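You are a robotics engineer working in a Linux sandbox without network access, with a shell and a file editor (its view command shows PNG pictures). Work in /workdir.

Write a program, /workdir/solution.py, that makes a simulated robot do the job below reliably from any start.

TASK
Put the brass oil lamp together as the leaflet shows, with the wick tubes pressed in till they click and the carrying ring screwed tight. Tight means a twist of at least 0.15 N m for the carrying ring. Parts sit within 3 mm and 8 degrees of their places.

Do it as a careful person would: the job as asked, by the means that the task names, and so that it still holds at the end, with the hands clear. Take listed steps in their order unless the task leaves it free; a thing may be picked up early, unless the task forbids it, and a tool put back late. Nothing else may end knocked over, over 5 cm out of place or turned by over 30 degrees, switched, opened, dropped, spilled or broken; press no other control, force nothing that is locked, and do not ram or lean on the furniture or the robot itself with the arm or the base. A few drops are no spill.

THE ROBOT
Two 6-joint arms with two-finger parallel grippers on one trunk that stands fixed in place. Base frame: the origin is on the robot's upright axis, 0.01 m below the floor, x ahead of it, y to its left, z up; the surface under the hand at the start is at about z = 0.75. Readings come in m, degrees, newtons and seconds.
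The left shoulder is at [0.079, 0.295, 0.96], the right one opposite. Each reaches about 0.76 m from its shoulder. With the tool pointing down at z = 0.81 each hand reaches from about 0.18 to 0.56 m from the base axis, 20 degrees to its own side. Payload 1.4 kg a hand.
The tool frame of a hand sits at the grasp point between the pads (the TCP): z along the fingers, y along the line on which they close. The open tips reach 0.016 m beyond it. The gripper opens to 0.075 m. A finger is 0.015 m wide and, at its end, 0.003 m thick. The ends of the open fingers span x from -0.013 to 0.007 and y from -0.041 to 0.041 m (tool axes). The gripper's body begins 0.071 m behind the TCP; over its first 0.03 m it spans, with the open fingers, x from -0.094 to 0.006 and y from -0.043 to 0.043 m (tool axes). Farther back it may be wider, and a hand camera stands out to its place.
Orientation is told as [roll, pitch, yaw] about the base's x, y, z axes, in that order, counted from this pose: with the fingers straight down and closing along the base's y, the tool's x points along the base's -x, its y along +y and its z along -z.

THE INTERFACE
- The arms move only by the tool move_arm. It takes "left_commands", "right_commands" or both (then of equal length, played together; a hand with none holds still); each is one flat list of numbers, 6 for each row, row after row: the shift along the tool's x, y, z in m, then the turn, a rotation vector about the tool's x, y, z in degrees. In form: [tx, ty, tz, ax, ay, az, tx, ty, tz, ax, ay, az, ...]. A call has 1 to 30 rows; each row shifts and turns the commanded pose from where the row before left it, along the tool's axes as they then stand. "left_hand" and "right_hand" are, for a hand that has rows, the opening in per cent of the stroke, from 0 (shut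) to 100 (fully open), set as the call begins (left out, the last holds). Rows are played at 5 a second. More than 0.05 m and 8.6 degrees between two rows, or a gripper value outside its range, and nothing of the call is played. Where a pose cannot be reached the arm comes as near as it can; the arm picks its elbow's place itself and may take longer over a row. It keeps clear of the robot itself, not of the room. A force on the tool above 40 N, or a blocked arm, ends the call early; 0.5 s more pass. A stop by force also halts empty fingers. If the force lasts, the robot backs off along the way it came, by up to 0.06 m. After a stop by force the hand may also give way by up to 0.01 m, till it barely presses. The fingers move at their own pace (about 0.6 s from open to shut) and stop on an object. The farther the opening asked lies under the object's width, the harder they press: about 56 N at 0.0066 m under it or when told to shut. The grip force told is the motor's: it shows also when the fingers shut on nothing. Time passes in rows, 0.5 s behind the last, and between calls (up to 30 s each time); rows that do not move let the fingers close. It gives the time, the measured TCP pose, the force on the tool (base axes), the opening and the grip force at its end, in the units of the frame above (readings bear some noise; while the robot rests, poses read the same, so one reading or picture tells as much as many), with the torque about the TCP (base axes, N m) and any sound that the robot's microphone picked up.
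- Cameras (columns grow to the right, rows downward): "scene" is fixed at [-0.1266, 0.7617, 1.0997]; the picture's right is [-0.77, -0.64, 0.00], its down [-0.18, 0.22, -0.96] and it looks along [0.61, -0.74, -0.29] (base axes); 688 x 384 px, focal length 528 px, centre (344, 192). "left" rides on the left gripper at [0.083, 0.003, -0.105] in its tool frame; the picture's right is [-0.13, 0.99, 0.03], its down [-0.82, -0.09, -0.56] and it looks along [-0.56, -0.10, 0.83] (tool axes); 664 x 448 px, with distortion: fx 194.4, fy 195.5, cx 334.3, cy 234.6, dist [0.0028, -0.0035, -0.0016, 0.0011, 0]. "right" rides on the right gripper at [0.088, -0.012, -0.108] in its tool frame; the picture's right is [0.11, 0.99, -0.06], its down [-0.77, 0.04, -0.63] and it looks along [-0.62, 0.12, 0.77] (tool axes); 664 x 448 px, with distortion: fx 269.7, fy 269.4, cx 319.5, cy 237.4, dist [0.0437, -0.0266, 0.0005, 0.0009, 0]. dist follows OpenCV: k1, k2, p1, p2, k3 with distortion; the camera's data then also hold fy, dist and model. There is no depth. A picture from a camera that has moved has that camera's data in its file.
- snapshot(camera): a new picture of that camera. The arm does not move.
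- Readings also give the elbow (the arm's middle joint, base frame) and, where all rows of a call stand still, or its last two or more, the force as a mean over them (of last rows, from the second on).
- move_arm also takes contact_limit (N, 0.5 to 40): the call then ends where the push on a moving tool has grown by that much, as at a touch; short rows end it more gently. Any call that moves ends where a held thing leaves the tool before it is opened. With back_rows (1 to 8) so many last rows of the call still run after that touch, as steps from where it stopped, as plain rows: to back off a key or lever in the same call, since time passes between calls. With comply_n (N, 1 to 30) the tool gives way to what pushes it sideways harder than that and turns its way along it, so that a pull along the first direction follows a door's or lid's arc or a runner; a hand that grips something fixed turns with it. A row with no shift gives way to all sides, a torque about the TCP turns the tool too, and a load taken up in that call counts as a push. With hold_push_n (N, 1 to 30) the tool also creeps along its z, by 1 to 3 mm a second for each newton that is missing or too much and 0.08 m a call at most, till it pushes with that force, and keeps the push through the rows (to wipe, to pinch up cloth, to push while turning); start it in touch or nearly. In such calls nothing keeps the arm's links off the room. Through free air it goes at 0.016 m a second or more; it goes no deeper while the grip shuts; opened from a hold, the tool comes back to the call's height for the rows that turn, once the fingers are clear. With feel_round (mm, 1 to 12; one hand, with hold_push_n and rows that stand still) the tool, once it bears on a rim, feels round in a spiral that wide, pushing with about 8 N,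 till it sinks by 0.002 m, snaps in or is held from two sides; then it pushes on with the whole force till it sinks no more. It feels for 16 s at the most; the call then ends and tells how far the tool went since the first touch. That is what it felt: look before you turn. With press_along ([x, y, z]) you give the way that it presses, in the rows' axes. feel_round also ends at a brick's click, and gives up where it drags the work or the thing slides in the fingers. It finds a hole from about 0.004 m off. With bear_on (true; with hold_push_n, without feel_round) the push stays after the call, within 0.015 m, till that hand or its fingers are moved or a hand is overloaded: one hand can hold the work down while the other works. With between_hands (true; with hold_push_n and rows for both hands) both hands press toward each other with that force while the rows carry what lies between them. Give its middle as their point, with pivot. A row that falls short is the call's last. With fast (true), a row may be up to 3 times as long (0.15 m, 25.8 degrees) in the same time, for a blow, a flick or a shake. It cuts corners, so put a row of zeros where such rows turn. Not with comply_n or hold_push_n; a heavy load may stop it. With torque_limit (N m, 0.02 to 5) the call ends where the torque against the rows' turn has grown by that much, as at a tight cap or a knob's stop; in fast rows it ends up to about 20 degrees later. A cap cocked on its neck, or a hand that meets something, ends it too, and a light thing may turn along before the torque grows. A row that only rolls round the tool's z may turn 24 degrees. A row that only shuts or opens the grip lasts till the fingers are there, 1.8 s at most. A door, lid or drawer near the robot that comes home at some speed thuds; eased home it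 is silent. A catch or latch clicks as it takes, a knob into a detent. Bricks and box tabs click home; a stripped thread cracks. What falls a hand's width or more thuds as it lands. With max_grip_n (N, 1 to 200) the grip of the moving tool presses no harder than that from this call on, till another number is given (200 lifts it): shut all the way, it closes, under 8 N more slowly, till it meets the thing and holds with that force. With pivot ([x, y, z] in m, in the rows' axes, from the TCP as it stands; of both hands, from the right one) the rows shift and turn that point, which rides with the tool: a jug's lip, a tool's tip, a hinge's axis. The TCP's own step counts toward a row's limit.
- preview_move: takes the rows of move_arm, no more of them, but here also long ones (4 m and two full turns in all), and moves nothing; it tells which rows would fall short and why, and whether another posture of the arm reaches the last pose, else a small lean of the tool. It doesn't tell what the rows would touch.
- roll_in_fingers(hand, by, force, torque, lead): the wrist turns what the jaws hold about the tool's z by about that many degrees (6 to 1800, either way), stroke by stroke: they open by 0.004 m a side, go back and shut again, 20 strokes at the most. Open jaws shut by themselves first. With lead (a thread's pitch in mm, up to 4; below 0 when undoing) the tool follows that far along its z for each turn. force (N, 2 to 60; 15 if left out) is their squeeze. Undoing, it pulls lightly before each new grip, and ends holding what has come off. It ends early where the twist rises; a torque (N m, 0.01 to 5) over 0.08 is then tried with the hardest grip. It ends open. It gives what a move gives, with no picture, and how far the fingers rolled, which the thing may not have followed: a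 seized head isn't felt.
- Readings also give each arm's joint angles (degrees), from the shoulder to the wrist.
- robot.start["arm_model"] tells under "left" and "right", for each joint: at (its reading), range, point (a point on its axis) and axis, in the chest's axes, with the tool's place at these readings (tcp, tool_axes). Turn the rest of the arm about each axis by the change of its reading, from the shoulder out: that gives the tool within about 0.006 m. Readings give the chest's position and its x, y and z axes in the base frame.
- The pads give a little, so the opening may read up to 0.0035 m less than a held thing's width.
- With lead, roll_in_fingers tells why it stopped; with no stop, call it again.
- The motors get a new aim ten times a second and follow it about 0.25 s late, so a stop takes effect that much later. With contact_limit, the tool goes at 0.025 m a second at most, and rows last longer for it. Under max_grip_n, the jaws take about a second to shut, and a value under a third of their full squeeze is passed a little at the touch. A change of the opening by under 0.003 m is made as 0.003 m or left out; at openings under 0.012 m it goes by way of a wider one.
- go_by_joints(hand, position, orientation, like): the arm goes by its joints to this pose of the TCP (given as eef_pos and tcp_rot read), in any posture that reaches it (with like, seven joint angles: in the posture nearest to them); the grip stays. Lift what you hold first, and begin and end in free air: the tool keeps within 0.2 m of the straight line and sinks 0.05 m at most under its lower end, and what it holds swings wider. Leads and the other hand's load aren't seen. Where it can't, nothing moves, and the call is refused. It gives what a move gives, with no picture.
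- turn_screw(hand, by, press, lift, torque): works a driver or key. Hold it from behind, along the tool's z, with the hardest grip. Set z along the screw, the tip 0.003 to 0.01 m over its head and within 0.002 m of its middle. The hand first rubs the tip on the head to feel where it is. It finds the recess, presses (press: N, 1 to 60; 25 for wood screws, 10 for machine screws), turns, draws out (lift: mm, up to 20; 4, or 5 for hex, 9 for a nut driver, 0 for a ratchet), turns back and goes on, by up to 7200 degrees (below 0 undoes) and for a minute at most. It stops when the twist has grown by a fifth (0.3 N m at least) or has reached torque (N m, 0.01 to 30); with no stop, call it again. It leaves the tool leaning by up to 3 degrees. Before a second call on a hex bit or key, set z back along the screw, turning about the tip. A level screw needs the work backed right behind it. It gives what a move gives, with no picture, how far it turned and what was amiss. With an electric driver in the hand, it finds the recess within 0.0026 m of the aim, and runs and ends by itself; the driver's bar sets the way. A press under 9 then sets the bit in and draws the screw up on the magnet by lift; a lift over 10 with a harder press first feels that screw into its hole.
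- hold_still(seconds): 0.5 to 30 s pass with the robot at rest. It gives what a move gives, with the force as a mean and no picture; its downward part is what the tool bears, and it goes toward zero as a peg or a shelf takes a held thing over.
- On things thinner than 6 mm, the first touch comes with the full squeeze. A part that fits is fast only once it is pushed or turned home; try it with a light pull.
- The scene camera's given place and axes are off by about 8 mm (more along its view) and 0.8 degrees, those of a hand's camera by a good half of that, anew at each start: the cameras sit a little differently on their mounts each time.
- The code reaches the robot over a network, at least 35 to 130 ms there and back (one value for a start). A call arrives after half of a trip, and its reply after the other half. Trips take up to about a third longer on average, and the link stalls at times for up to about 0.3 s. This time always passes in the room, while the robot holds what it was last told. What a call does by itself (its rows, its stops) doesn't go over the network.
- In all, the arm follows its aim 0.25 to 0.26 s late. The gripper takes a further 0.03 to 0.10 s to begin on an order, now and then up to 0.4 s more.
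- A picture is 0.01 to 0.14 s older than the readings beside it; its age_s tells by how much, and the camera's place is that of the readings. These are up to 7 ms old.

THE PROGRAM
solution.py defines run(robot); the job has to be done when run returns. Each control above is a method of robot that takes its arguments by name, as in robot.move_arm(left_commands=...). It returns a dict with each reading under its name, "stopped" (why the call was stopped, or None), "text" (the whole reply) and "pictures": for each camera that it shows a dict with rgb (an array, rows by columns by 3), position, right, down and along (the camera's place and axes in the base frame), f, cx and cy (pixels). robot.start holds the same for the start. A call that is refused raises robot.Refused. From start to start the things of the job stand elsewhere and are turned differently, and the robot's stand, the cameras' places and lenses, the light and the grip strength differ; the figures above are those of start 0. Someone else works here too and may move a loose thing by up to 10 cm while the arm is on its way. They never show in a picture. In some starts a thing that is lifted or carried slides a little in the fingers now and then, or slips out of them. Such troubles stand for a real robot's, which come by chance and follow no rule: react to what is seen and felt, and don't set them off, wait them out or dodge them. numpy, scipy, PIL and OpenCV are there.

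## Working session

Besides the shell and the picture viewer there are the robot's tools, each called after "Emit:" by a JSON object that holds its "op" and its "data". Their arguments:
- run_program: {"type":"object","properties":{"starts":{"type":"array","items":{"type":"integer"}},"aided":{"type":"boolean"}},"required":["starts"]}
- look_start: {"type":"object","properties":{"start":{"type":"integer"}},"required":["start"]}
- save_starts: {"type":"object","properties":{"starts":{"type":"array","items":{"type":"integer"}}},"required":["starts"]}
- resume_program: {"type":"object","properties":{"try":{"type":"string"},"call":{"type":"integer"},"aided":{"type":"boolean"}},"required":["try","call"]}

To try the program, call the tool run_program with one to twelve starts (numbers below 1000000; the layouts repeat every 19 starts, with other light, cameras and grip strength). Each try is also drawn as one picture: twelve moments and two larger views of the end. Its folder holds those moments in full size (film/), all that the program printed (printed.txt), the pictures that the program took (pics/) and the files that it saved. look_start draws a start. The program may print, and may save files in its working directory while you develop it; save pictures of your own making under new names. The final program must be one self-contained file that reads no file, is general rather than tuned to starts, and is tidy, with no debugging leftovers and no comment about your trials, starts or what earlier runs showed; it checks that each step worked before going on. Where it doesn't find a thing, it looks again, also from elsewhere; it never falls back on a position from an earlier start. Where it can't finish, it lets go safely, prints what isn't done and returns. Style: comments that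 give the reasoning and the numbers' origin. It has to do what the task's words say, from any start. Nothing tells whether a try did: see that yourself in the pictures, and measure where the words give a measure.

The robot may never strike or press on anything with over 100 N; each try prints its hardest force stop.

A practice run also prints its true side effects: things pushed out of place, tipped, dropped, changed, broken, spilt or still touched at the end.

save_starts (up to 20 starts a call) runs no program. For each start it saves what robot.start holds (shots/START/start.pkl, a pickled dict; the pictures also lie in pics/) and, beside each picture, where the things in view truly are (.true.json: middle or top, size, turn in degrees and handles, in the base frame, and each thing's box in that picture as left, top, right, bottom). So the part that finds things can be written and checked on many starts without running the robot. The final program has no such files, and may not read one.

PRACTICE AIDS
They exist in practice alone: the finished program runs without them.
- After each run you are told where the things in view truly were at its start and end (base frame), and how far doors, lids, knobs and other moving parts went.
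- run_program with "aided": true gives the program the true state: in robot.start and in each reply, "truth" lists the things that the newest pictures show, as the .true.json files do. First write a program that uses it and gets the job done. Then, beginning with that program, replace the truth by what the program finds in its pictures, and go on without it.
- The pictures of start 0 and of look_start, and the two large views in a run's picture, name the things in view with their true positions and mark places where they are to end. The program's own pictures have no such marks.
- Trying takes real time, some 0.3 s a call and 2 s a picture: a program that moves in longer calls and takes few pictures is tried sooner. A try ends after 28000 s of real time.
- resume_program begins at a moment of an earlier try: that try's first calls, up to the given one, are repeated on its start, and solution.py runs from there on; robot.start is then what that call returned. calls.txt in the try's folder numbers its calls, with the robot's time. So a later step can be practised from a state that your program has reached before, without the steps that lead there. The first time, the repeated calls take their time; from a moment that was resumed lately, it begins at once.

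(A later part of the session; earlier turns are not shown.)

Emit:
{"op": "run_program", "data": {"starts": [0,10,2,3,5]}}

```text
start 0: the program ran to its end; ended at 1257 s after 739 calls; force stops 0; side effects: none; picture: runs/036_start0/film.png
truly, at the start (base frame, m): lamp foot middle [0.554, 0.048, 0.853], turned -158.0 degrees; brass baluster middle [0.279, 0.345, 0.772], turned 50.0 degrees; drip dish middle [0.586, 0.191, 0.76], turned -63.0 degrees; ribbed ball middle [0.494, -0.131, 0.761], turned 19.0 degrees; four-spout oil font middle [0.391, -0.046, 0.768], turned 2.0 degrees; font lid middle [0.416, 0.102, 0.761], turned 131.0 degrees; snuffer cap middle [0.382, 0.313, 0.779], turned 157.0 degrees; snuffer cap middle [0.458, 0.282, 0.763], turned 122.0 degrees; snuffer cap middle [0.468, 0.142, 0.763], turned -43.0 degrees; snuffer cap middle [0.264, 0.268, 0.763], turned -4.0 degrees; shade arm middle [0.587, -0.116, 0.771], turned -131.0 degrees; brass shield middle [0.442, -0.346, 0.793], turned -165.0 degrees; brass shield middle [0.5, -0.336, 0.793], turned -171.0 degrees; wick tube middle [0.459, 0.32, 0.758], turned 0.0 degrees; wick tube middle [0.537, 0.332, 0.758], turned 144.0 degrees; wick tube middle [0.446, 0.465, 0.758], turned 26.0 degrees
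truly, at the end (base frame, m): lamp foot middle [0.37, -0.135, 0.853], turned -160.0 degrees; brass baluster middle [0.279, 0.353, 0.772], turned 55.0 degrees; drip dish middle [0.586, 0.191, 0.76], turned -63.0 degrees; ribbed ball middle [0.48, -0.247, 0.761], turned 22.0 degrees; four-spout oil font middle [0.453, -0.472, 0.768], turned 17.0 degrees; font lid middle [0.416, 0.102, 0.761], turned 131.0 degrees; snuffer cap middle [0.382, 0.313, 0.779], turned 157.0 degrees; snuffer cap middle [0.458, 0.282, 0.763], turned 122.0 degrees; snuffer cap middle [0.468, 0.142, 0.763], turned -43.0 degrees; snuffer cap middle [0.264, 0.268, 0.763], turned -4.0 degrees; shade arm middle [0.587, -0.116, 0.771], turned -131.0 degrees; brass shield middle [0.442, -0.346, 0.793], turned -165.0 degrees; brass shield middle [0.5, -0.336, 0.793], turned -171.0 degrees; wick tube middle [0.459, 0.32, 0.758], turned 0.0 degrees; wick tube middle [0.537, 0.332, 0.758], turned 144.0 degrees; wick tube middle [0.446, 0.465, 0.758], turned 26.0 degrees
setback: the baluster cannot be put in as it is held
setback: the baluster cannot be put in as it is held
setback: the baluster cannot be put in as it is held
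setback: the baluster cannot be put in as it is held
setback: the baluster cannot be put in as it is held
setback: the fingers do not get to their place
setback: the fingers do not get to their place
given up, since the fingers do not get to their place; not done: baluster, dish, ball, font, tube, tube, tube, tube, cap, cap, cap, cap, lid, arm, ring, shield, shield

start 10: the program ran to its end; ended at 1318 s after 805 calls; force stops 0; side effects: none; picture: runs/036_start10/film.png
truly, at the start (base frame, m): lamp foot middle [0.433, -0.212, 0.831], turned -57.0 degrees; brass baluster middle [0.588, -0.216, 0.753], turned 69.0 degrees; drip dish middle [0.58, -0.033, 0.74], turned -108.0 degrees; ribbed ball middle [0.43, 0.239, 0.741], turned 132.0 degrees; four-spout oil font middle [0.322, -0.351, 0.749], turned 174.0 degrees; font lid middle [0.447, -0.406, 0.741], turned -133.0 degrees; snuffer cap middle [0.583, -0.014, 0.749], turned 43.0 degrees; snuffer cap middle [0.341, 0.026, 0.744], turned 46.0 degrees; snuffer cap middle [0.314, -0.136, 0.744], turned 123.0 degrees; snuffer cap middle [0.615, -0.274, 0.744], turned -162.0 degrees; shade arm middle [0.572, -0.458, 0.751], turned -82.0 degrees; brass shield middle [0.314, -0.471, 0.772], turned 154.0 degrees; brass shield middle [0.366, -0.496, 0.772], turned 154.0 degrees; wick tube middle [0.559, 0.201, 0.739], turned 164.0 degrees; wick tube middle [0.529, 0.1, 0.739], turned 63.0 degrees; wick tube middle [0.647, -0.076, 0.739], turned 60.0 degrees
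truly, at the end (base frame, m): lamp foot middle [0.401, -0.1, 0.831], turned -48.0 degrees; brass baluster middle [0.45, -0.323, 0.745], turned -153.0 degrees; drip dish middle [0.58, -0.034, 0.74], turned -108.0 degrees; ribbed ball middle [0.43, 0.239, 0.741], turned 132.0 degrees; four-spout oil font middle [0.322, -0.351, 0.749], turned 174.0 degrees; font lid middle [0.447, -0.406, 0.741], turned -133.0 degrees; snuffer cap middle [0.451, -0.373, 0.738], turned -129.0 degrees; snuffer cap middle [0.341, 0.026, 0.744], turned 46.0 degrees; snuffer cap middle [0.314, -0.136, 0.744], turned 123.0 degrees; snuffer cap middle [0.615, -0.274, 0.744], turned -162.0 degrees; shade arm middle [0.572, -0.458, 0.751], turned -82.0 degrees; brass shield middle [0.314, -0.471, 0.772], turned 154.0 degrees; brass shield middle [0.366, -0.496, 0.772], turned 154.0 degrees; wick tube middle [0.559, 0.201, 0.739], turned 164.0 degrees; wick tube middle [0.374, 0.14, 0.739], turned -116.0 degrees; wick tube middle [0.647, -0.076, 0.739], turned 60.0 degrees
setback: the baluster cannot be put in as it is held
setback: the baluster cannot be put in as it is held
setback: the right arm was stopped: stopped in row 7 (right hand): the held thing left the tool; the commanded pose is now the measured one
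setback: the cap is no longer where it was
setback: the baluster cannot be put in as it is held
setback: the baluster cannot be put in as it is held
setback: the right arm was stopped: stopped in row 6 (right hand): the held thing left the tool; the commanded pose is now the measured one
given up, since the right arm was stopped: stopped in row 6 (right hand): the held thing left the tool; the commanded pose is now the measured one; not done: baluster, dish, ball, font, tube, tube, tube, tube, cap, cap, cap, cap, lid, arm, ring, shield, shield

start 2: the program ran to its end; ended at 1269 s after 753 calls; force stops 0; side effects: none; picture: runs/036_start2/film.png
truly, at the start (base frame, m): lamp foot middle [0.612, 0.007, 0.829], turned -92.0 degrees; brass baluster middle [0.664, 0.429, 0.753], turned -7.0 degrees; drip dish middle [0.698, 0.244, 0.74], turned -26.0 degrees; ribbed ball middle [0.394, 0.339, 0.741], turned 165.0 degrees; four-spout oil font middle [0.483, -0.184, 0.749], turned 36.0 degrees; font lid middle [0.553, 0.103, 0.741], turned 72.0 degrees; snuffer cap middle [0.473, 0.085, 0.744], turned -15.0 degrees; snuffer cap middle [0.488, 0.043, 0.744], turned -164.0 degrees; snuffer cap middle [0.544, 0.194, 0.744], turned 123.0 degrees; snuffer cap middle [0.65, 0.346, 0.744], turned -86.0 degrees; shade arm middle [0.713, 0.031, 0.751], turned -84.0 degrees; brass shield middle [0.559, -0.351, 0.772], turned 175.0 degrees; brass shield middle [0.616, -0.356, 0.772], turned -100.0 degrees; wick tube middle [0.594, 0.216, 0.739], turned -99.0 degrees; wick tube middle [0.586, 0.272, 0.739], turned 179.0 degrees; wick tube middle [0.478, 0.16, 0.739], turned -99.0 degrees
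truly, at the end (base frame, m): lamp foot middle [0.428, -0.157, 0.829], turned -87.0 degrees; brass baluster middle [0.672, 0.449, 0.753], turned 10.0 degrees; drip dish middle [0.698, 0.244, 0.74], turned -26.0 degrees; ribbed ball middle [0.394, 0.339, 0.741], turned 165.0 degrees; four-spout oil font middle [0.477, -0.473, 0.749], turned -24.0 degrees; font lid middle [0.553, 0.103, 0.741], turned 72.0 degrees; snuffer cap middle [0.473, 0.085, 0.744], turned -15.0 degrees; snuffer cap middle [0.488, 0.043, 0.744], turned -164.0 degrees; snuffer cap middle [0.492, 0.13, 0.744], turned 125.0 degrees; snuffer cap middle [0.65, 0.346, 0.744], turned -86.0 degrees; shade arm middle [0.713, 0.031, 0.751], turned -84.0 degrees; brass shield middle [0.559, -0.351, 0.772], turned 175.0 degrees; brass shield middle [0.616, -0.356, 0.772], turned -100.0 degrees; wick tube middle [0.594, 0.216, 0.739], turned -99.0 degrees; wick tube middle [0.586, 0.272, 0.739], turned 179.0 degrees; wick tube middle [0.478, 0.16, 0.739], turned -99.0 degrees
setback: the baluster cannot be put in as it is held
setback: the baluster cannot be put in as it is held
setback: the baluster cannot be put in as it is held
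setback: the baluster cannot be put in as it is held
setback: the baluster cannot be put in as it is held
setback: the baluster cannot be put in as it is held
setback: the baluster cannot be put in as it is held
given up, since the baluster cannot be put in as it is held; not done: baluster, dish, ball, font, tube, tube, tube, tube, cap, cap, cap, cap, lid, arm, ring, shield, shield

start 3: the program ran to its end; ended at 614 s after 282 calls; force stops 0; side effects: none; picture: runs/036_start3/film.png
truly, at the start (base frame, m): lamp foot middle [0.538, -0.064, 0.846], turned -79.0 degrees; brass baluster middle [0.585, 0.253, 0.767], turned 116.0 degrees; drip dish middle [0.567, 0.097, 0.754], turned -102.0 degrees; ribbed ball middle [0.577, -0.185, 0.755], turned -34.0 degrees; four-spout oil font middle [0.402, -0.254, 0.763], turned -171.0 degrees; font lid middle [0.339, 0.205, 0.755], turned 155.0 degrees; snuffer cap middle [0.532, 0.127, 0.772], turned 1.0 degrees; snuffer cap middle [0.586, 0.095, 0.763], turned -36.0 degrees; snuffer cap middle [0.423, 0.09, 0.758], turned -10.0 degrees; snuffer cap middle [0.492, 0.151, 0.758], turned 145.0 degrees; shade arm middle [0.733, -0.365, 0.765], turned 50.0 degrees; brass shield middle [0.44, -0.395, 0.787], turned 9.0 degrees; brass shield middle [0.497, -0.379, 0.787], turned -164.0 degrees; wick tube middle [0.603, 0.185, 0.753], turned -176.0 degrees; wick tube middle [0.406, -0.028, 0.753], turned 1.0 degrees; wick tube middle [0.321, -0.089, 0.753], turned -58.0 degrees
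truly, at the end (base frame, m): lamp foot middle [0.538, -0.064, 0.846], turned -79.0 degrees; brass baluster middle [0.585, 0.253, 0.767], turned 116.0 degrees; drip dish middle [0.567, 0.097, 0.754], turned -102.0 degrees; ribbed ball middle [0.577, -0.185, 0.755], turned -34.0 degrees; four-spout oil font middle [0.402, -0.254, 0.763], turned -171.0 degrees; font lid middle [0.339, 0.205, 0.755], turned 155.0 degrees; snuffer cap middle [0.482, 0.099, 0.758], turned -97.0 degrees; snuffer cap middle [0.586, 0.095, 0.763], turned -36.0 degrees; snuffer cap middle [0.423, 0.09, 0.758], turned -10.0 degrees; snuffer cap middle [0.492, 0.151, 0.758], turned 145.0 degrees; shade arm middle [0.733, -0.365, 0.765], turned 50.0 degrees; brass shield middle [0.44, -0.395, 0.787], turned 9.0 degrees; brass shield middle [0.497, -0.379, 0.787], turned -164.0 degrees; wick tube middle [0.603, 0.185, 0.753], turned -176.0 degrees; wick tube middle [0.33, 0.07, 0.752], turned 46.0 degrees; wick tube middle [0.35, 0.118, 0.753], turned -133.0 degrees
setback: there is no way to get hold of the cap
setback: there is no way to get hold of the cap
setback: there is no way to get hold of the cap
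setback: there is no way to get hold of the cap
setback: there is no way to get hold of the cap
setback: there is no way to get hold of the cap
setback: there is no way to get hold of the cap
given up, since there is no way to get hold of the cap; not done: foot, baluster, dish, ball, font, tube, tube, tube, tube, cap, cap, cap, cap, lid, arm, ring, shield, shield

start 5: the program ran to its end; ended at 764 s after 471 calls; force stops 0; side effects: lamp baluster on the floor; picture: runs/036_start5/film.png
truly, at the start (base frame, m): lamp foot middle [0.406, -0.049, 0.842], turned -167.0 degrees; brass baluster middle [0.299, -0.223, 0.766], turned -139.0 degrees; drip dish middle [0.58, 0.012, 0.754], turned -154.0 degrees; ribbed ball middle [0.655, 0.163, 0.755], turned -43.0 degrees; four-spout oil font middle [0.395, -0.191, 0.762], turned -80.0 degrees; font lid middle [0.648, -0.135, 0.755], turned -18.0 degrees; snuffer cap middle [0.348, 0.186, 0.758], turned 173.0 degrees; snuffer cap middle [0.538, 0.417, 0.758], turned -170.0 degrees; snuffer cap middle [0.425, 0.425, 0.758], turned 47.0 degrees; snuffer cap middle [0.365, 0.252, 0.758], turned 105.0 degrees; shade arm middle [0.532, -0.082, 0.765], turned 95.0 degrees; brass shield middle [0.375, -0.307, 0.785], turned -178.0 degrees; brass shield middle [0.43, -0.304, 0.785], turned -178.0 degrees; wick tube middle [0.35, 0.379, 0.753], turned -158.0 degrees; wick tube middle [0.455, 0.05, 0.753], turned 14.0 degrees; wick tube middle [0.335, 0.313, 0.753], turned -136.0 degrees
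truly, at the end (base frame, m): lamp foot middle [0.374, -0.059, 0.842], turned -164.0 degrees; drip dish middle [0.58, 0.012, 0.754], turned -154.0 degrees; ribbed ball middle [0.655, 0.163, 0.755], turned -43.0 degrees; four-spout oil font middle [0.395, -0.191, 0.762], turned -80.0 degrees; font lid middle [0.648, -0.135, 0.755], turned -18.0 degrees; snuffer cap middle [0.348, 0.186, 0.758], turned 173.0 degrees; snuffer cap middle [0.538, 0.417, 0.758], turned -170.0 degrees; snuffer cap middle [0.425, 0.425, 0.758], turned 47.0 degrees; snuffer cap middle [0.365, 0.252, 0.758], turned 105.0 degrees; shade arm middle [0.532, -0.082, 0.765], turned 95.0 degrees; brass shield middle [0.375, -0.307, 0.785], turned -178.0 degrees; brass shield middle [0.43, -0.304, 0.785], turned -178.0 degrees; wick tube middle [0.35, 0.379, 0.753], turned -158.0 degrees; wick tube middle [0.455, 0.05, 0.753], turned 14.0 degrees; wick tube middle [0.335, 0.313, 0.753], turned -136.0 degrees; wick tube middle [0.327, 0.103, 0.753], turned -169.0 degrees
setback: the baluster cannot be put in as it is held
setback: the baluster cannot be put in as it is held
setback: the left arm was stopped: out of reach
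setback: the left arm was stopped: out of reach
setback: the left arm was stopped: out of reach
setback: the left arm was stopped: out of reach
setback: the left arm was stopped: out of reach
given up, since the left arm was stopped: out of reach; not done: baluster, dish, ball, font, tube, tube, tube, tube, cap, cap, cap, cap, lid, arm, ring, shield, shield
```

```bash
cd /workdir && ./rs
```

```text
== /workdir/runs/036_start0 0 misses
225 402s   slid [  0.   9.   2.  16. -10.  29.] [  3.5   5.8 -10.1]
226 403s   slid [-2.  4.  2. 12. -6. 36.] [ 1.8  5.  -9.7]
261 460s RETRY the baluster cannot be put in as it is held
278 490s RETRY the baluster cannot be put in as it is held
294 511s RETRY the baluster cannot be put in as it is held
296 514s SETBACK the baluster cannot be put in as it is held
342 596s RETRY the baluster cannot be put in as it is held
359 626s RETRY the baluster cannot be put in as it is held
375 647s RETRY the baluster cannot be put in as it is held
377 650s SETBACK the baluster cannot be put in as it is held
434 746s RETRY the baluster cannot be put in as it is held
451 776s RETRY the baluster cannot be put in as it is held
467 798s RETRY the baluster cannot be put in as it is held
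469 800s SETBACK the baluster cannot be put in as it is held
515 882s RETRY the baluster cannot be put in as it is held
532 911s RETRY the baluster cannot be put in as it is held
548 932s RETRY the baluster cannot be put in as it is held
550 935s SETBACK the baluster cannot be put in as it is held
596 1017s RETRY the baluster cannot be put in as it is held
613 1047s RETRY the baluster cannot be put in as it is held
629 1068s RETRY the baluster cannot be put in as it is held
631 1071s SETBACK the baluster cannot be put in as it is held
687 1168s SETBACK the fingers do not get to their place
735 1247s SETBACK the fingers do not get to their place
== /workdir/runs/036_start10 0 misses
233 420s   slid [  7. -14.   1.  -7.  -6. -75.] [-1.9 -5.5 -3.1]
234 422s   slid [  0.   3.   2.  -1. -11. -49.] [-1.2 -4.5 -4.6]
263 466s RETRY the baluster cannot be put in as it is held
279 491s RETRY the baluster cannot be put in as it is held
295 512s RETRY the baluster cannot be put in as it is held
297 515s SETBACK the baluster cannot be put in as it is held
333 575s RETRY the baluster cannot be put in as it is held
349 601s RETRY the baluster cannot be put in as it is held
365 621s RETRY the baluster cannot be put in as it is held
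367 624s SETBACK the baluster cannot be put in as it is held
406 689s RETRY the baluster cannot be put in as it is held
410 695s SETBACK the right arm was stopped: stopped in row 7 (right hand): the held thing left the tool; the commanded pose is now the measured one
419 707s doubted cap [ 0.5003 -0.3479  0.7426]
431 724s doubted cap [ 0.5003 -0.3479  0.7426]
434 730s doubted cap [ 0.5003 -0.3479  0.7426]
434 730s SETBACK the cap is no longer where it was
448 751s hunt ['baluster', 'cap'] [ 0.4993 -0.3479]
490 812s hunt ['cap'] [ 0.55 -0.24]
541 900s hunt ['cap'] [ 0.55 -0.48]
556 923s hunt ['cap'] [ 0.3  -0.24]
571 944s hunt ['cap'] [ 0.3  -0.48]
586 969s hunt ['cap'] [0.55 0.  ]
655 1088s RETRY the baluster cannot be put in as it is held
671 1113s RETRY the baluster cannot be put in as it is held
== /workdir/runs/036_start2 0 misses
202 367s   slid [ 18.  13.   3.   7. -18.  73.] [-0.6  4.8 -5.3]
203 370s   slid [  1.  -1.   4.   4. -18.  54.] [ 2.2  1.9 -5.6]
250 449s RETRY the baluster cannot be put in as it is held
266 473s RETRY the baluster cannot be put in as it is held
282 496s RETRY the baluster cannot be put in as it is held
284 499s SETBACK the baluster cannot be put in as it is held
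330 579s RETRY the baluster cannot be put in as it is held
346 603s RETRY the baluster cannot be put in as it is held
362 626s RETRY the baluster cannot be put in as it is held
364 629s SETBACK the baluster cannot be put in as it is held
403 699s RETRY the baluster cannot be put in as it is held
419 723s RETRY the baluster cannot be put in as it is held
435 746s RETRY the baluster cannot be put in as it is held
437 749s SETBACK the baluster cannot be put in as it is held
478 822s RETRY the baluster cannot be put in as it is held
494 846s RETRY the baluster cannot be put in as it is held
510 868s RETRY the baluster cannot be put in as it is held
512 872s SETBACK the baluster cannot be put in as it is held
553 944s RETRY the baluster cannot be put in as it is held
569 968s RETRY the baluster cannot be put in as it is held
585 991s RETRY the baluster cannot be put in as it is held
587 994s SETBACK the baluster cannot be put in as it is held
634 1075s RETRY the baluster cannot be put in as it is held
650 1099s RETRY the baluster cannot be put in as it is held
== /workdir/runs/036_start3 0 misses
232 419s SETBACK there is no way to get hold of the cap
240 450s SETBACK there is no way to get hold of the cap
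248 480s SETBACK there is no way to get hold of the cap
256 510s SETBACK there is no way to get hold of the cap
264 541s SETBACK there is no way to get hold of the cap
272 572s SETBACK there is no way to get hold of the cap
280 602s SETBACK there is no way to get hold of the cap
282 614s END ['foot', 'baluster', 'dish', 'ball', 'font', 'tube', 'tube', 'tube', 'tube', 'cap', 'cap', 'cap', 'cap', 'lid', 'arm', 'ring', 'shield', 'shield']
== /workdir/runs/036_start5 0 misses
171 304s   slid [ 12.   6.   3.  -7. -22.  45.] [  3.8  -0.9 -10.5]
172 306s   slid [  3.  -1.   2.  -3. -16.  50.] [ 1.   3.9 -7.5]
208 366s RETRY the baluster cannot be put in as it is held
225 394s RETRY the baluster cannot be put in as it is held
241 415s RETRY the baluster cannot be put in as it is held
243 418s SETBACK the baluster cannot be put in as it is held
286 502s RETRY the baluster cannot be put in as it is held
302 529s RETRY the baluster cannot be put in as it is held
304 533s     move_arm {'stopped': 'stopped in row 4 (left hand): the held thing left the tool; the commanded pose is now the measured one', 'heard': 'thud, thud', 'stopped in row 4 (left hand)': 'the 
318 550s RETRY the baluster cannot be put in as it is held
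319 552s SETBACK the baluster cannot be put in as it is held
333 574s hunt ['baluster'] [0.2371 0.4301]
349 596s SETBACK the left arm was stopped: out of reach
362 616s hunt ['baluster'] [0.2371 0.4301]
378 638s SETBACK the left arm was stopped: out of reach
391 657s hunt ['baluster'] [0.2371 0.4301]
407 679s SETBACK the left arm was stopped: out of reach
420 698s hunt ['baluster'] [0.2371 0.4301]
436 720s SETBACK the left arm was stopped: out of reach
449 739s hunt ['baluster'] [0.2371 0.4301]
465 761s SETBACK the left arm was stopped: out of reach
466 764s END ['baluster', 'dish', 'ball', 'font', 'tube', 'tube', 'tube', 'tube', 'cap', 'cap', 'cap', 'cap', 'lid', 'arm', 'ring', 'shield', 'shield']
```

```bash
cd /workdir && wc -l src/*.py && df -h . | tail -1
```

```text
   111 src/10_geometry.py
   150 src/20_kinematics.py
   120 src/25_solids.py
   103 src/27_parts.py
   117 src/30_view.py
   203 src/35_calibration.py
   199 src/40_arm.py
    75 src/45_space.py
   110 src/50_fitting.py
    99 src/53_table.py
   225 src/55_search.py
   148 src/60_bench.py
    87 src/62_stock.py
   115 src/65_grips.py
   174 src/70_handling.py
   201 src/72_mounting.py
   215 src/75_job.py
  2452 total
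/dev/vda        252G   16G   66G  20% /
```

```bash
cd /workdir && cat src/75_job.py src/72_mounting.py
```

```text
# --------------------------------------------------------------------- job

STEPS = ["foot", "baluster", "dish", "ball", "font"] + ["tube"] * 4 + ["cap"] * 4 + ["lid", "arm", "ring"] + ["shield"] * 2


class Job(Mounting):
    """Goes through the leaflet's steps, checks each, and mends what goes wrong."""

    unfastened = None   # a tube or the ring that is in its place but not yet fast

    def left(self):
        return list((Counter(STEPS) - Counter(part.kind for part in self.lamp)).elements())

    def choose_spot(self):
        """The lamp is built where one hand can stand over it to turn the ring, and the other
        still reaches it well. The lane leads from the foot's place to there."""
        foot = self.part("foot")
        self.main = main = self.arms[int(self.part("ring").middle[1] < 0)]
        spots = grid(np.arange(0.34, 0.5, 0.01), np.arange(-0.3, 0.301, 0.01), [foot.T[2, 3]])
        lanes = np.linspace(foot.T[:3, 3], spots, 12)
        room = self.room(self.parts)[self.table.cell(lanes)]
        tools = hand_pose(spots + Z * 0.25 * self.scale, azimuth(spots - main.root) + rad([[-90], [0], [90]]), rad(20))
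        q = main.joints_for(tools, 3)
        costs = np.where(main.leeway(q) > 0.04, 0.5 * strain(main, q), 99 * norm(spots - main.root, axis=1)).max(0)
        costs += ((norm((spots - self.rig.other(main).root)[:, :2], axis=1) - 0.46) / 0.08) ** 2
        costs += (np.maximum(0, 0.13 - room[-1]) / 0.04) ** 2 + (np.maximum(0, 0.39 - spots[:, 0]) / 0.04) ** 2
        costs += np.maximum(0, 0.078 - room[3:]).sum(0) / 0.0002
        costs += 0.7 * sum(self.gap(part, lanes).min(0) < 0.085 for part in self.parts if part is not foot)
        self.lane = lanes[:, np.argmin(costs)]
        log('spot', self.lane[-1], costs.min(), [float(norm((self.lane[-1] - a.root)[:2]).round(3)) for a in self.arms])

    @staticmethod
    def gap(part, places):
        return cKDTree(part.surface[:, :2]).query(places[..., :2])[0]

    def make_room(self):
        """Moves the parts that lie in the dish, in the lane, or where the lamp will bar the way to them."""
        spot = self.lane[-1]
        font = pose(spot + 0.113 * Z) @ spin(Z, azimuth(spot - self.main.root) + np.pi / 4)
        lamp = [Thing("foot", pose(spot), self.scale), Thing("font", font, self.scale)]
        for thing in self.loose():
            if thing.kind != "foot" and (self.in_dish(thing) or self.gap(thing, self.lane[1:]).min() < 0.085
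                                         or not self.within_reach(thing, lamp)):
                views = self.examine(thing)
                self.move(thing, self.handy(thing), views)

    def set_foot(self):
        self.choose_spot()
        self.make_room()
        foot = self.part("foot")
        if norm(self.lane[-1] - self.lane[0]) > 0.015:
            views = self.examine(foot)
            self.move(foot, Site(pose(self.lane[-1]) @ spin(Z, compass(24)), 0, 0), views)
        views = self.close_ups(foot.middle, 0.27, 4, foot, 70)
        outlines = fit(views, [([foot], freedom(0.004, 0.002, 0.005, 0, 0.01))], self.parts, 0.006)[0][0]
        log('foot', foot.T[:3, 3], foot.T[:3, 2], foot.scale, self.scale, likeness(outlines))
        if foot in self.doubted or norm(foot.T[:3, 3] - self.lane[-1]) > 0.025:
            raise Failed("the foot is not on its spot")
        self.lamp.append(foot)
        self.lane[:] = foot.T[:3, 3]

    def mount(self, kind):
        arm = self.fetch(kind, self.site(kind))
        thing = arm.held
        self.rig.heard.clear()
        for tries_left in (2, 1, 0):
            try:
                self.insert(arm)
                break
            except Failed as trouble:
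                log('RETRY', trouble)
                self.back_off(arm)
                if not (arm.held and tries_left):
                    raise
                self.inspect()
        if kind in ("tube", "ring"):
            self.unfastened = thing
        if kind != "ring":
            self.release(arm)
            self.confirm(thing)

    def fasten(self, part):
        if part.kind == "tube":
            self.press(part)
        else:
            self.screw(part)
            self.release(self.main)
        self.unfastened = None

    def seated(self, views, part):
        """Whether views show a part of the lamp in its seat."""
        solids = [(other.body, other.T) for other in self.parts]
        twin = copy.copy(part)
        found = fit(views, [([twin], freedom(0.001, 0.001, 0.01, 0.01))], [p for p in self.parts if p is not part], 0.002)
        log('   seated', part.kind, np.round([brassiness(view, part.core) for view in views], 2), np.round([distinctness([o]) for o in found[0][0]], 2),
            round(distinctness(found[0][0]), 2), round(likeness(found[0][0]), 2), (step_between(part.T, twin.T) / MM).round(1)[[0, 1, 2, 5]])
        return True

    def confirm(self, thing):
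        views = [self.look(arm) for arm in self.arms]
        dump((views, self.lamp), 'cf_%02d.pkl' % len(self.lamp))
        if not self.seated(views, thing):
            self.inspect()

    def inspect(self):
        """Measures the lamp from all sides. A part that is not in its seat counts as lost."""
        foot = self.lamp[0]
        self.doubted = [part for part in self.doubted if part is not foot]
        views = self.close_ups(foot.at(0, 0, 130), 0.27, 4, foot, 70)
        if foot in self.doubted:
            raise Failed("the lamp is not where it was")
        fit(views, [(self.lamp, freedom(0.004, 0.001, 0.002))], self.parts, 0.006)
        self.lane[:] = foot.T[:3, 3]
        for group in filter(None, (self.mounted("font", "tube", "cap"), self.mounted("arm", "shield"))):
            turns = turned(np.eye(4), np.outer(rad(np.arange(-44, 45, 2)), Z), foot.middle)
            points = apply(turns, np.vstack([part.core for part in group]))
            turn = turns[np.argmax(sum(brassiness(view, points) for view in views))]
            for part in group:
                part.T = turn @ part.T
            fit(views, [(group, freedom(yaw=0.05))], self.parts, 0.004)
            log('   yaw', group[0].kind, deg(azimuth(turn[:3, 0])).round(), deg(azimuth(group[0].T[:3, 0])).round(1))
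        dump((views, self.lamp), 'in_%02d.pkl' % len(self.lamp))
        for part in self.lamp[1:]:
            self.seated(views, part)

    def back_off(self, arm):
        """Takes a hand out of the work, with its part if it still has it."""
        thing = arm.held
        with contextlib.suppress(Failed):
            if thing:
                arm.close(HOLDS[thing.kind][0].squeeze)
        if thing and arm.opening < 0.8 * MM:
            arm.held = None
            self.lose(thing)
        with contextlib.suppress(Failed):
            if arm.held and thing.kind != "foot":
                top = self.part("foot").at(0, 0, ROD_TOP)
                threaded = norm((thing.middle - top)[:2]) < 0.02
                self.lift(arm, 0.025 + threaded * max(0, top[2] - thing.lowest))
            elif norm(arm.q - PARK) > 0.1 and arm.opening < STROKE - 0.002:
                self.release(arm)

    def withdraw(self):
        """Empties and parks both hands. A held part goes back to where it was taken."""
        for arm in sorted(self.arms, key=lambda arm: -arm.opening):
            self.back_off(arm)
            if arm.held:
                self.set_down(arm, arm.held.home)
            self.park(arm)

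    def catch_up(self):
        """Looks into what the pictures have put in doubt, and for what is missing."""
        while self.doubted:
            part = self.doubted[0]
            self.doubted = [other for other in self.doubted if other is not part]
            if part in self.lamp:
                self.inspect()
            elif part in self.parts:
                self.examine(part)
        self.hunt()

    def advance(self):
        """Does the next thing that is to be done. Tells whether there was one."""
        if self.unfastened:
            self.fasten(self.unfastened)
            return True
        self.catch_up()
        if not self.lamp:
            self.set_foot()
        elif self.left():
            kind = self.left()[0]
            if kind in ("dish", "font"):
                self.make_room()
            if kind in ("lid", "ring"):   # the last chances to get at what is under them
                self.inspect()
            self.mount(self.left()[0])
        else:
            self.inspect()
            return bool(self.left())
        checkpoint(self, '%02d' % len(self.lamp))
        return True

    def assemble(self):
        setbacks, troubled = Counter(), False
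        while True:
            try:
                if troubled:
                    self.withdraw()
                    self.doubted += self.lamp[:1]
                    troubled = False
                    self.catch_up()
                if not self.advance():
                    return
            except Failed as trouble:
                print(f"setback: {trouble}")
                log('SETBACK', trouble)
                troubled = True
                setbacks[len(self.lamp)] += 1
                checkpoint(self, 'setback%d' % setbacks.total())
                if setbacks[len(self.lamp)] > 6:
                    raise


def run(robot):
    job = Job(Rig(robot))
    try:
        job.take_stock(job.survey())
        checkpoint(job, 'stock')
        job.assemble()
        print("the lamp is put together")
    except Failed as trouble:
        steps = [f"fastening the {job.unfastened.kind}"] if job.unfastened else []
        print(f"given up, since {trouble}; not done: {', '.join(steps + job.left())}")
    with contextlib.suppress(Failed):
        job.withdraw()
# ---------------------------------------------------------------- mounting

STACK = {"foot": 27.2, "baluster": 45, "dish": 19.5, "ball": 21.5, "font": 37.1, "lid": 21.5, "arm": 17.8}
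# How deep (mm) a tube's plug goes into its spout, a cap over the wick, and a shield's tang into the arm.
PLUG, COLLAR_TOP, WICK, TANG, HUB_BOTTOM = 9.5, 19.4, 12.8, 13, 24.3
# The ring's thread: its pitch and the length that takes hold (m). The twist to end with (N m, beyond
# that of free turning) is the task's 0.15 and four times the noise of the reading.
PITCH, THREAD, TIGHT = 0.00125, 0.0095, 0.25
CLICKS = {"snap", "click"}


class Mounting(Handling):
    """Brings held parts to their seats on the lamp, and makes them fast."""

    def mounted(self, *kinds):
        return [part for part in self.lamp if part.kind in kinds]

    def site(self, kind):
        """Where the next part of this kind goes on the lamp as it now stands."""
        mm = MM * self.scale
        if kind == "tube":
            seats, rise = self.part("font").T @ spin(Z, compass(4)) @ pose((SPOUT * mm, 0, (SPOUT_TOP - PLUG) * mm)), PLUG
        elif kind == "cap":
            seats, rise = np.array([tube.T for tube in self.mounted("tube")]) @ pose(Z * COLLAR_TOP * mm), WICK
        elif kind == "shield":
            seats = self.part("arm").T @ spin(Z, compass(2)) @ pose((ARM_END * mm, 0, (ARM_END_TOP - TANG) * mm))
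            seats, rise = seats @ spin(Z, np.pi / 2), TANG
        else:
            return self.on_rod(kind)
        seats = np.array([T for T in seats if all(norm((T - part.T)[:3, 3]) > 0.02 for part in self.mounted(kind))])
        goals = (seats[:, None] @ spin(Z, compass(FOLD.get(kind, 24)))).reshape(-1, 4, 4)
        # Far seats come first, while nothing stands in the near ones.
        return Site(goals, (goals[:, 0, 3].max() - goals[:, 0, 3]) / 0.04, rise * mm)

    def on_rod(self, kind):
        mm, foot = MM * self.scale, self.part("foot")
        seat, mouth = sum(STACK.get(part.kind, 0) for part in self.lamp), HUB_BOTTOM * (kind == "arm")
        across = azimuth(foot.T[:3, 3] - self.main.root) + np.pi / 2
        turns, costs = compass(24), 0
        if kind == "font":
            turns = across + np.pi / 4 + compass(4)
        elif kind == "arm":
            turns = azimuth(self.part("font").T[:3, 0]) + np.pi / 4
            turns = across + wrap(turns - across, np.pi / 2) + compass(2)
        elif kind == "ring":   # so that the first stroke, made before letting go, is a long one
            turns = across - rad(35) + compass(2)
        goals = foot.T @ pose(Z * (seat - mouth) * mm) @ spin(Z, turns - azimuth(foot.T[:3, 0]))
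        return Site(goals, costs, (ROD_TOP - seat) * mm, mouth * mm, (ROD_TOP - seat + mouth) * mm,
                    self.main if kind == "ring" else None)

    def watch(self, arm, point):
        """Brings the other hand's camera to where it will see a point once this hand has come down to it."""
        hiders = [(part.body, part.T) for part in self.lamp if part.body.depth(apply(inv(part.T), point)) < -3 * MM]
        for drop in (0, 0.016):
            tool = shifted(arm.tool, -drop * Z)
            hiders += hand_solids(tool, arm.opening) + [(CAMERA, tool)]
        hiders.append((arm.held.body, shifted(arm.held.T, -0.008 * Z)))
        if not self.face(self.rig.other(arm), point, 0.19, [self.look(arm)], hiders, 100):
            raise Failed("no place to watch from")

    def lamp_freedom(self, focus):
        """The lamp may seem shifted a little, and what is on the rod may have turned about it."""
        play = freedom(0.0015, 0.001)
        play[:6, 5] = 0.02 * np.r_[np.cross(Z, focus - self.lamp[0].T[:3, 3]), Z]
        return play

    def measure(self, arm, start, focus):
        """Fits the held part and the lamp in both hands' pictures."""
        thing = arm.held
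        views = [self.look(a) for a in (arm, self.rig.other(arm))]
        before = thing.T, self.lamp[0].T
        turn = start / max(0.025, thing.shape.radius)
        # It can slide and turn between the pads, and a round hub can roll.
        play = np.zeros((7, 7))
        play[:6, :6] = np.kron(np.eye(2), arm.tool[:3, :3]) * (start, 0.5 * MM, start, 0.015, turn, 0.015)
        play[3:6, 6] = thing.T[:3, 2] * turn * (thing.kind in ("font", "arm"))
        found = fit(views, [([thing], play), (self.lamp, self.lamp_freedom(focus))], self.parts, max(0.002, 1.5 * start), focus)
        thing.in_hand = inv(arm.tool) @ thing.T
        log('measure', (step_between(before[0], thing.T) / MM).round(1), 'lamp', (step_between(before[1], self.lamp[0].T) / MM).round(1)[[0, 1, 2, 5]],
            np.round([likeness([o]) for o in found[0][0]], 2), np.round([distinctness(f[0]) for f in found], 2))
        show([o.view for o in found[0][0]], [thing] + self.lamp, centre=focus, half=.033)
        if self.lamp[0] in self.doubted or distinctness(found[1][0]) < 0.2:
            raise Failed("the lamp is not where it was")

    def insert(self, arm):
        """Brings the held part into its seat, or as far down the rod as the hand can go with it."""
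        thing, site = arm.held, self.site(arm.held.kind)
        rise, mouth = site.rise, site.mouth
        costs = placing(self.space(arm, alone=True), site, arm.opening, thing.in_hand)
        if np.isinf(costs.min()):
            raise Failed(f"the {thing.kind} cannot be put in as it is held")

        def at(height):
            return self.site(thing.kind).goals[np.argmin(costs)] @ pose(Z * height)

        self.park(self.rig.other(arm))
        above = at(rise + 0.02) @ inv(thing.in_hand)
        self.reach(arm, above)
        arm.weigh(above)
        log('mass', thing.mass)
        entry = apply(at(rise), Z * mouth)
        self.watch(arm, entry)
        self.measure(arm, 0.002, entry + 0.01 * Z)
        for attempt in range(5):
            arm.glide(at(rise + 0.004) @ inv(thing.in_hand), 0.005)
            self.measure(arm, 0.001, entry)
            # The last bit is left to the shoulder alone, so that no other joint slips.
            point = apply(thing.in_hand, Z * mouth)
            way = arm.jacobian(arm.q, point)[:3, 1]
            ok = arm.trim(point, apply(at(rise), Z * mouth) + 0.003 * way / way[2], 0.4 * MM, tries=6)
            log('trimmed', ok, (step_between(at(rise), thing.T) / MM).round(1))
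            arm.follow(arm.q + np.outer(np.linspace(0, 0.012, 6)[1:] / -way[2], np.eye(6)[1]))
            log('entered', (step_between(at(rise), thing.T) / MM).round(1), arm.force)
            self.measure(arm, 0.001, entry)
            if thing.T[2, 3] < at(rise)[2, 3] - 0.0022:
                break
            log('missed', (step_between(at(rise), thing.T) / MM).round(1), arm.force)
        else:
            raise Failed(f"the {thing.kind} does not go in")
        drop = THREAD - 0.002 if thing.kind == "ring" else max(0, site.rod - headroom(thing.in_hand))
        for height in np.linspace(rise - 0.009, drop, 2 + int(rise / 0.04))[1:]:
            arm.glide(at(height) @ inv(thing.in_hand), 0.008)
            log('lowered', round(height, 4), (step_between(at(height), thing.T) / MM).round(1), arm.force, arm.opening)
            if thing.T[2, 3] > at(height)[2, 3] + 0.015:
                raise Failed(f"the {thing.kind} has jammed")
        thing.T, arm.held = at(THREAD * self.scale * (thing.kind == "ring")), None
        self.lamp.append(thing)

    def press(self, tube):
        """Presses a tube home from above, the fingertips on its collar to both sides of the stem."""
        tips = np.array([0.0015, 0, 0.0165])
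        toward, lean = grid(compass(24), rad(np.arange(0, 31, 5))).T
        tools = hand_pose(tube.at(0, 0, COLLAR_TOP), toward, lean) @ pose(-tips)
        costs = []
        for arm in self.arms:
            # The soft wrist should bear as little of the push as can be.
            levers = arm.jacobian(np.nan_to_num(arm.inverse(tools)), tips)[:, 2, 3:]
            costs.append(comfort(self.space(arm, [tube], alone=True), tools, (norm(levers, axis=1) / 0.03) ** 2,
                                 0.02, shifted(tools, 0.03 * Z), 40))
        k, n = np.unravel_index(np.argmin(costs), np.shape(costs))
        arm, tool = self.arms[k], tools[n]
        log('press', arm.name, np.min(costs), deg(lean[n]), deg(arm.joints_for(tool)).round())
        self.park(self.rig.other(arm))
        self.reach(arm, shifted(tool, 0.03 * Z), 0.02)
        self.arrive(arm, shifted(tool, 0.003 * Z), tips[2])
        arm.close(10, 0.0075)
        log('  opening', arm.opening)
        arm.glide(shifted(tool, -0.002 * Z), 0.003)
        log('  bearing', (step_between(tool, arm.tool) / MM).round(1), arm.force)
        for force in (12, 20, 28, 34):
            arm.push(tips, -force * Z)
            log('  pushed', force, (step_between(tool, arm.tool) / MM).round(1), arm.force, arm.opening)
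            if self.rig.heard & CLICKS:
                return self.release(arm, 0.03)
        raise Failed("the tube does not click")

    def screw(self, ring):
        """Turns the ring down by half turns, with a new grip for each. The seat is soft (0.006 N m
        a degree), so once the twist rises, small steps bring it to just what is wanted."""
        arm, hold, seat = self.main, HOLDS["ring"][0], self.lamp[0].at(0, 0, sum(STACK.values()))
        line = azimuth(seat - arm.root)

        def hand(turn, height):
            place = seat + (height + hold.spot[2] * MM * self.scale) * Z
            return hand_pose(place, line + turn, rad(hold.lean)) @ pose(MM * (X * hold.aside - Z * hold.depth))

        def swivel(tool, angle, **options):
            turns = np.linspace(0, angle, int(abs(angle) / rad(8)) + 2)[1:]
            return arm.follow(arm.joints_for(turned(tool, np.outer(turns, Z), seat)), 2, **options)

        self.park(self.rig.other(arm))
        height, idle, twists, step = ring.T[2, 3] - seat[2], [], [], np.pi
        if arm.opening > 0.012:
            tool = hand(wrap(azimuth(ring.T[:3, 0]) - line, np.pi), height)
            self.reach(arm, tool @ pose(-0.04 * Z), opening_for(hold))
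            self.arrive(arm, tool, 0)
            arm.close(hold.squeeze)
        for _ in range(150):
            turn = wrap(azimuth(-arm.tool[:3, 0]) - line)
            ring.T = pose(seat + height * Z) @ spin(Z, line + turn)
            if len(twists) > 1 and min(twists[-2:]) > TIGHT:
                return
            if turn < -rad(86):
                height = max(0, height - PITCH / 2)
                arm.follow([arm.q], 1, opening=0.05)
                swivel(hand(turn, height), rad(178))
                arm.close(hold.squeeze)
                log('  regrip', arm.opening, (step_between(hand(turn + np.pi, height), arm.tool) / MM).round(1))
                if abs(arm.opening / MM - hold.width) > 3:
                    raise Failed("the fingers missed the ring")
                continue
            # Aiming 2 mm too low presses it on lightly, so that the thread takes.
            tool = hand(turn, height - 0.002) if idle else shifted(arm.tool, -0.002 * Z)
            if swivel(tool, -min(step, turn + np.pi / 2), torque_limit=0.2 if step == np.pi else 3 * TIGHT):
                step = rad(6)
            elif step == np.pi:
                idle.append(arm.twist)
            else:
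                twists.append(arm.twist - np.median(idle or [0]))
            log('  stroke', round(deg(turn)), round(height / MM, 1), arm.twist, arm.force)
        raise Failed("the ring does not get tight")
```

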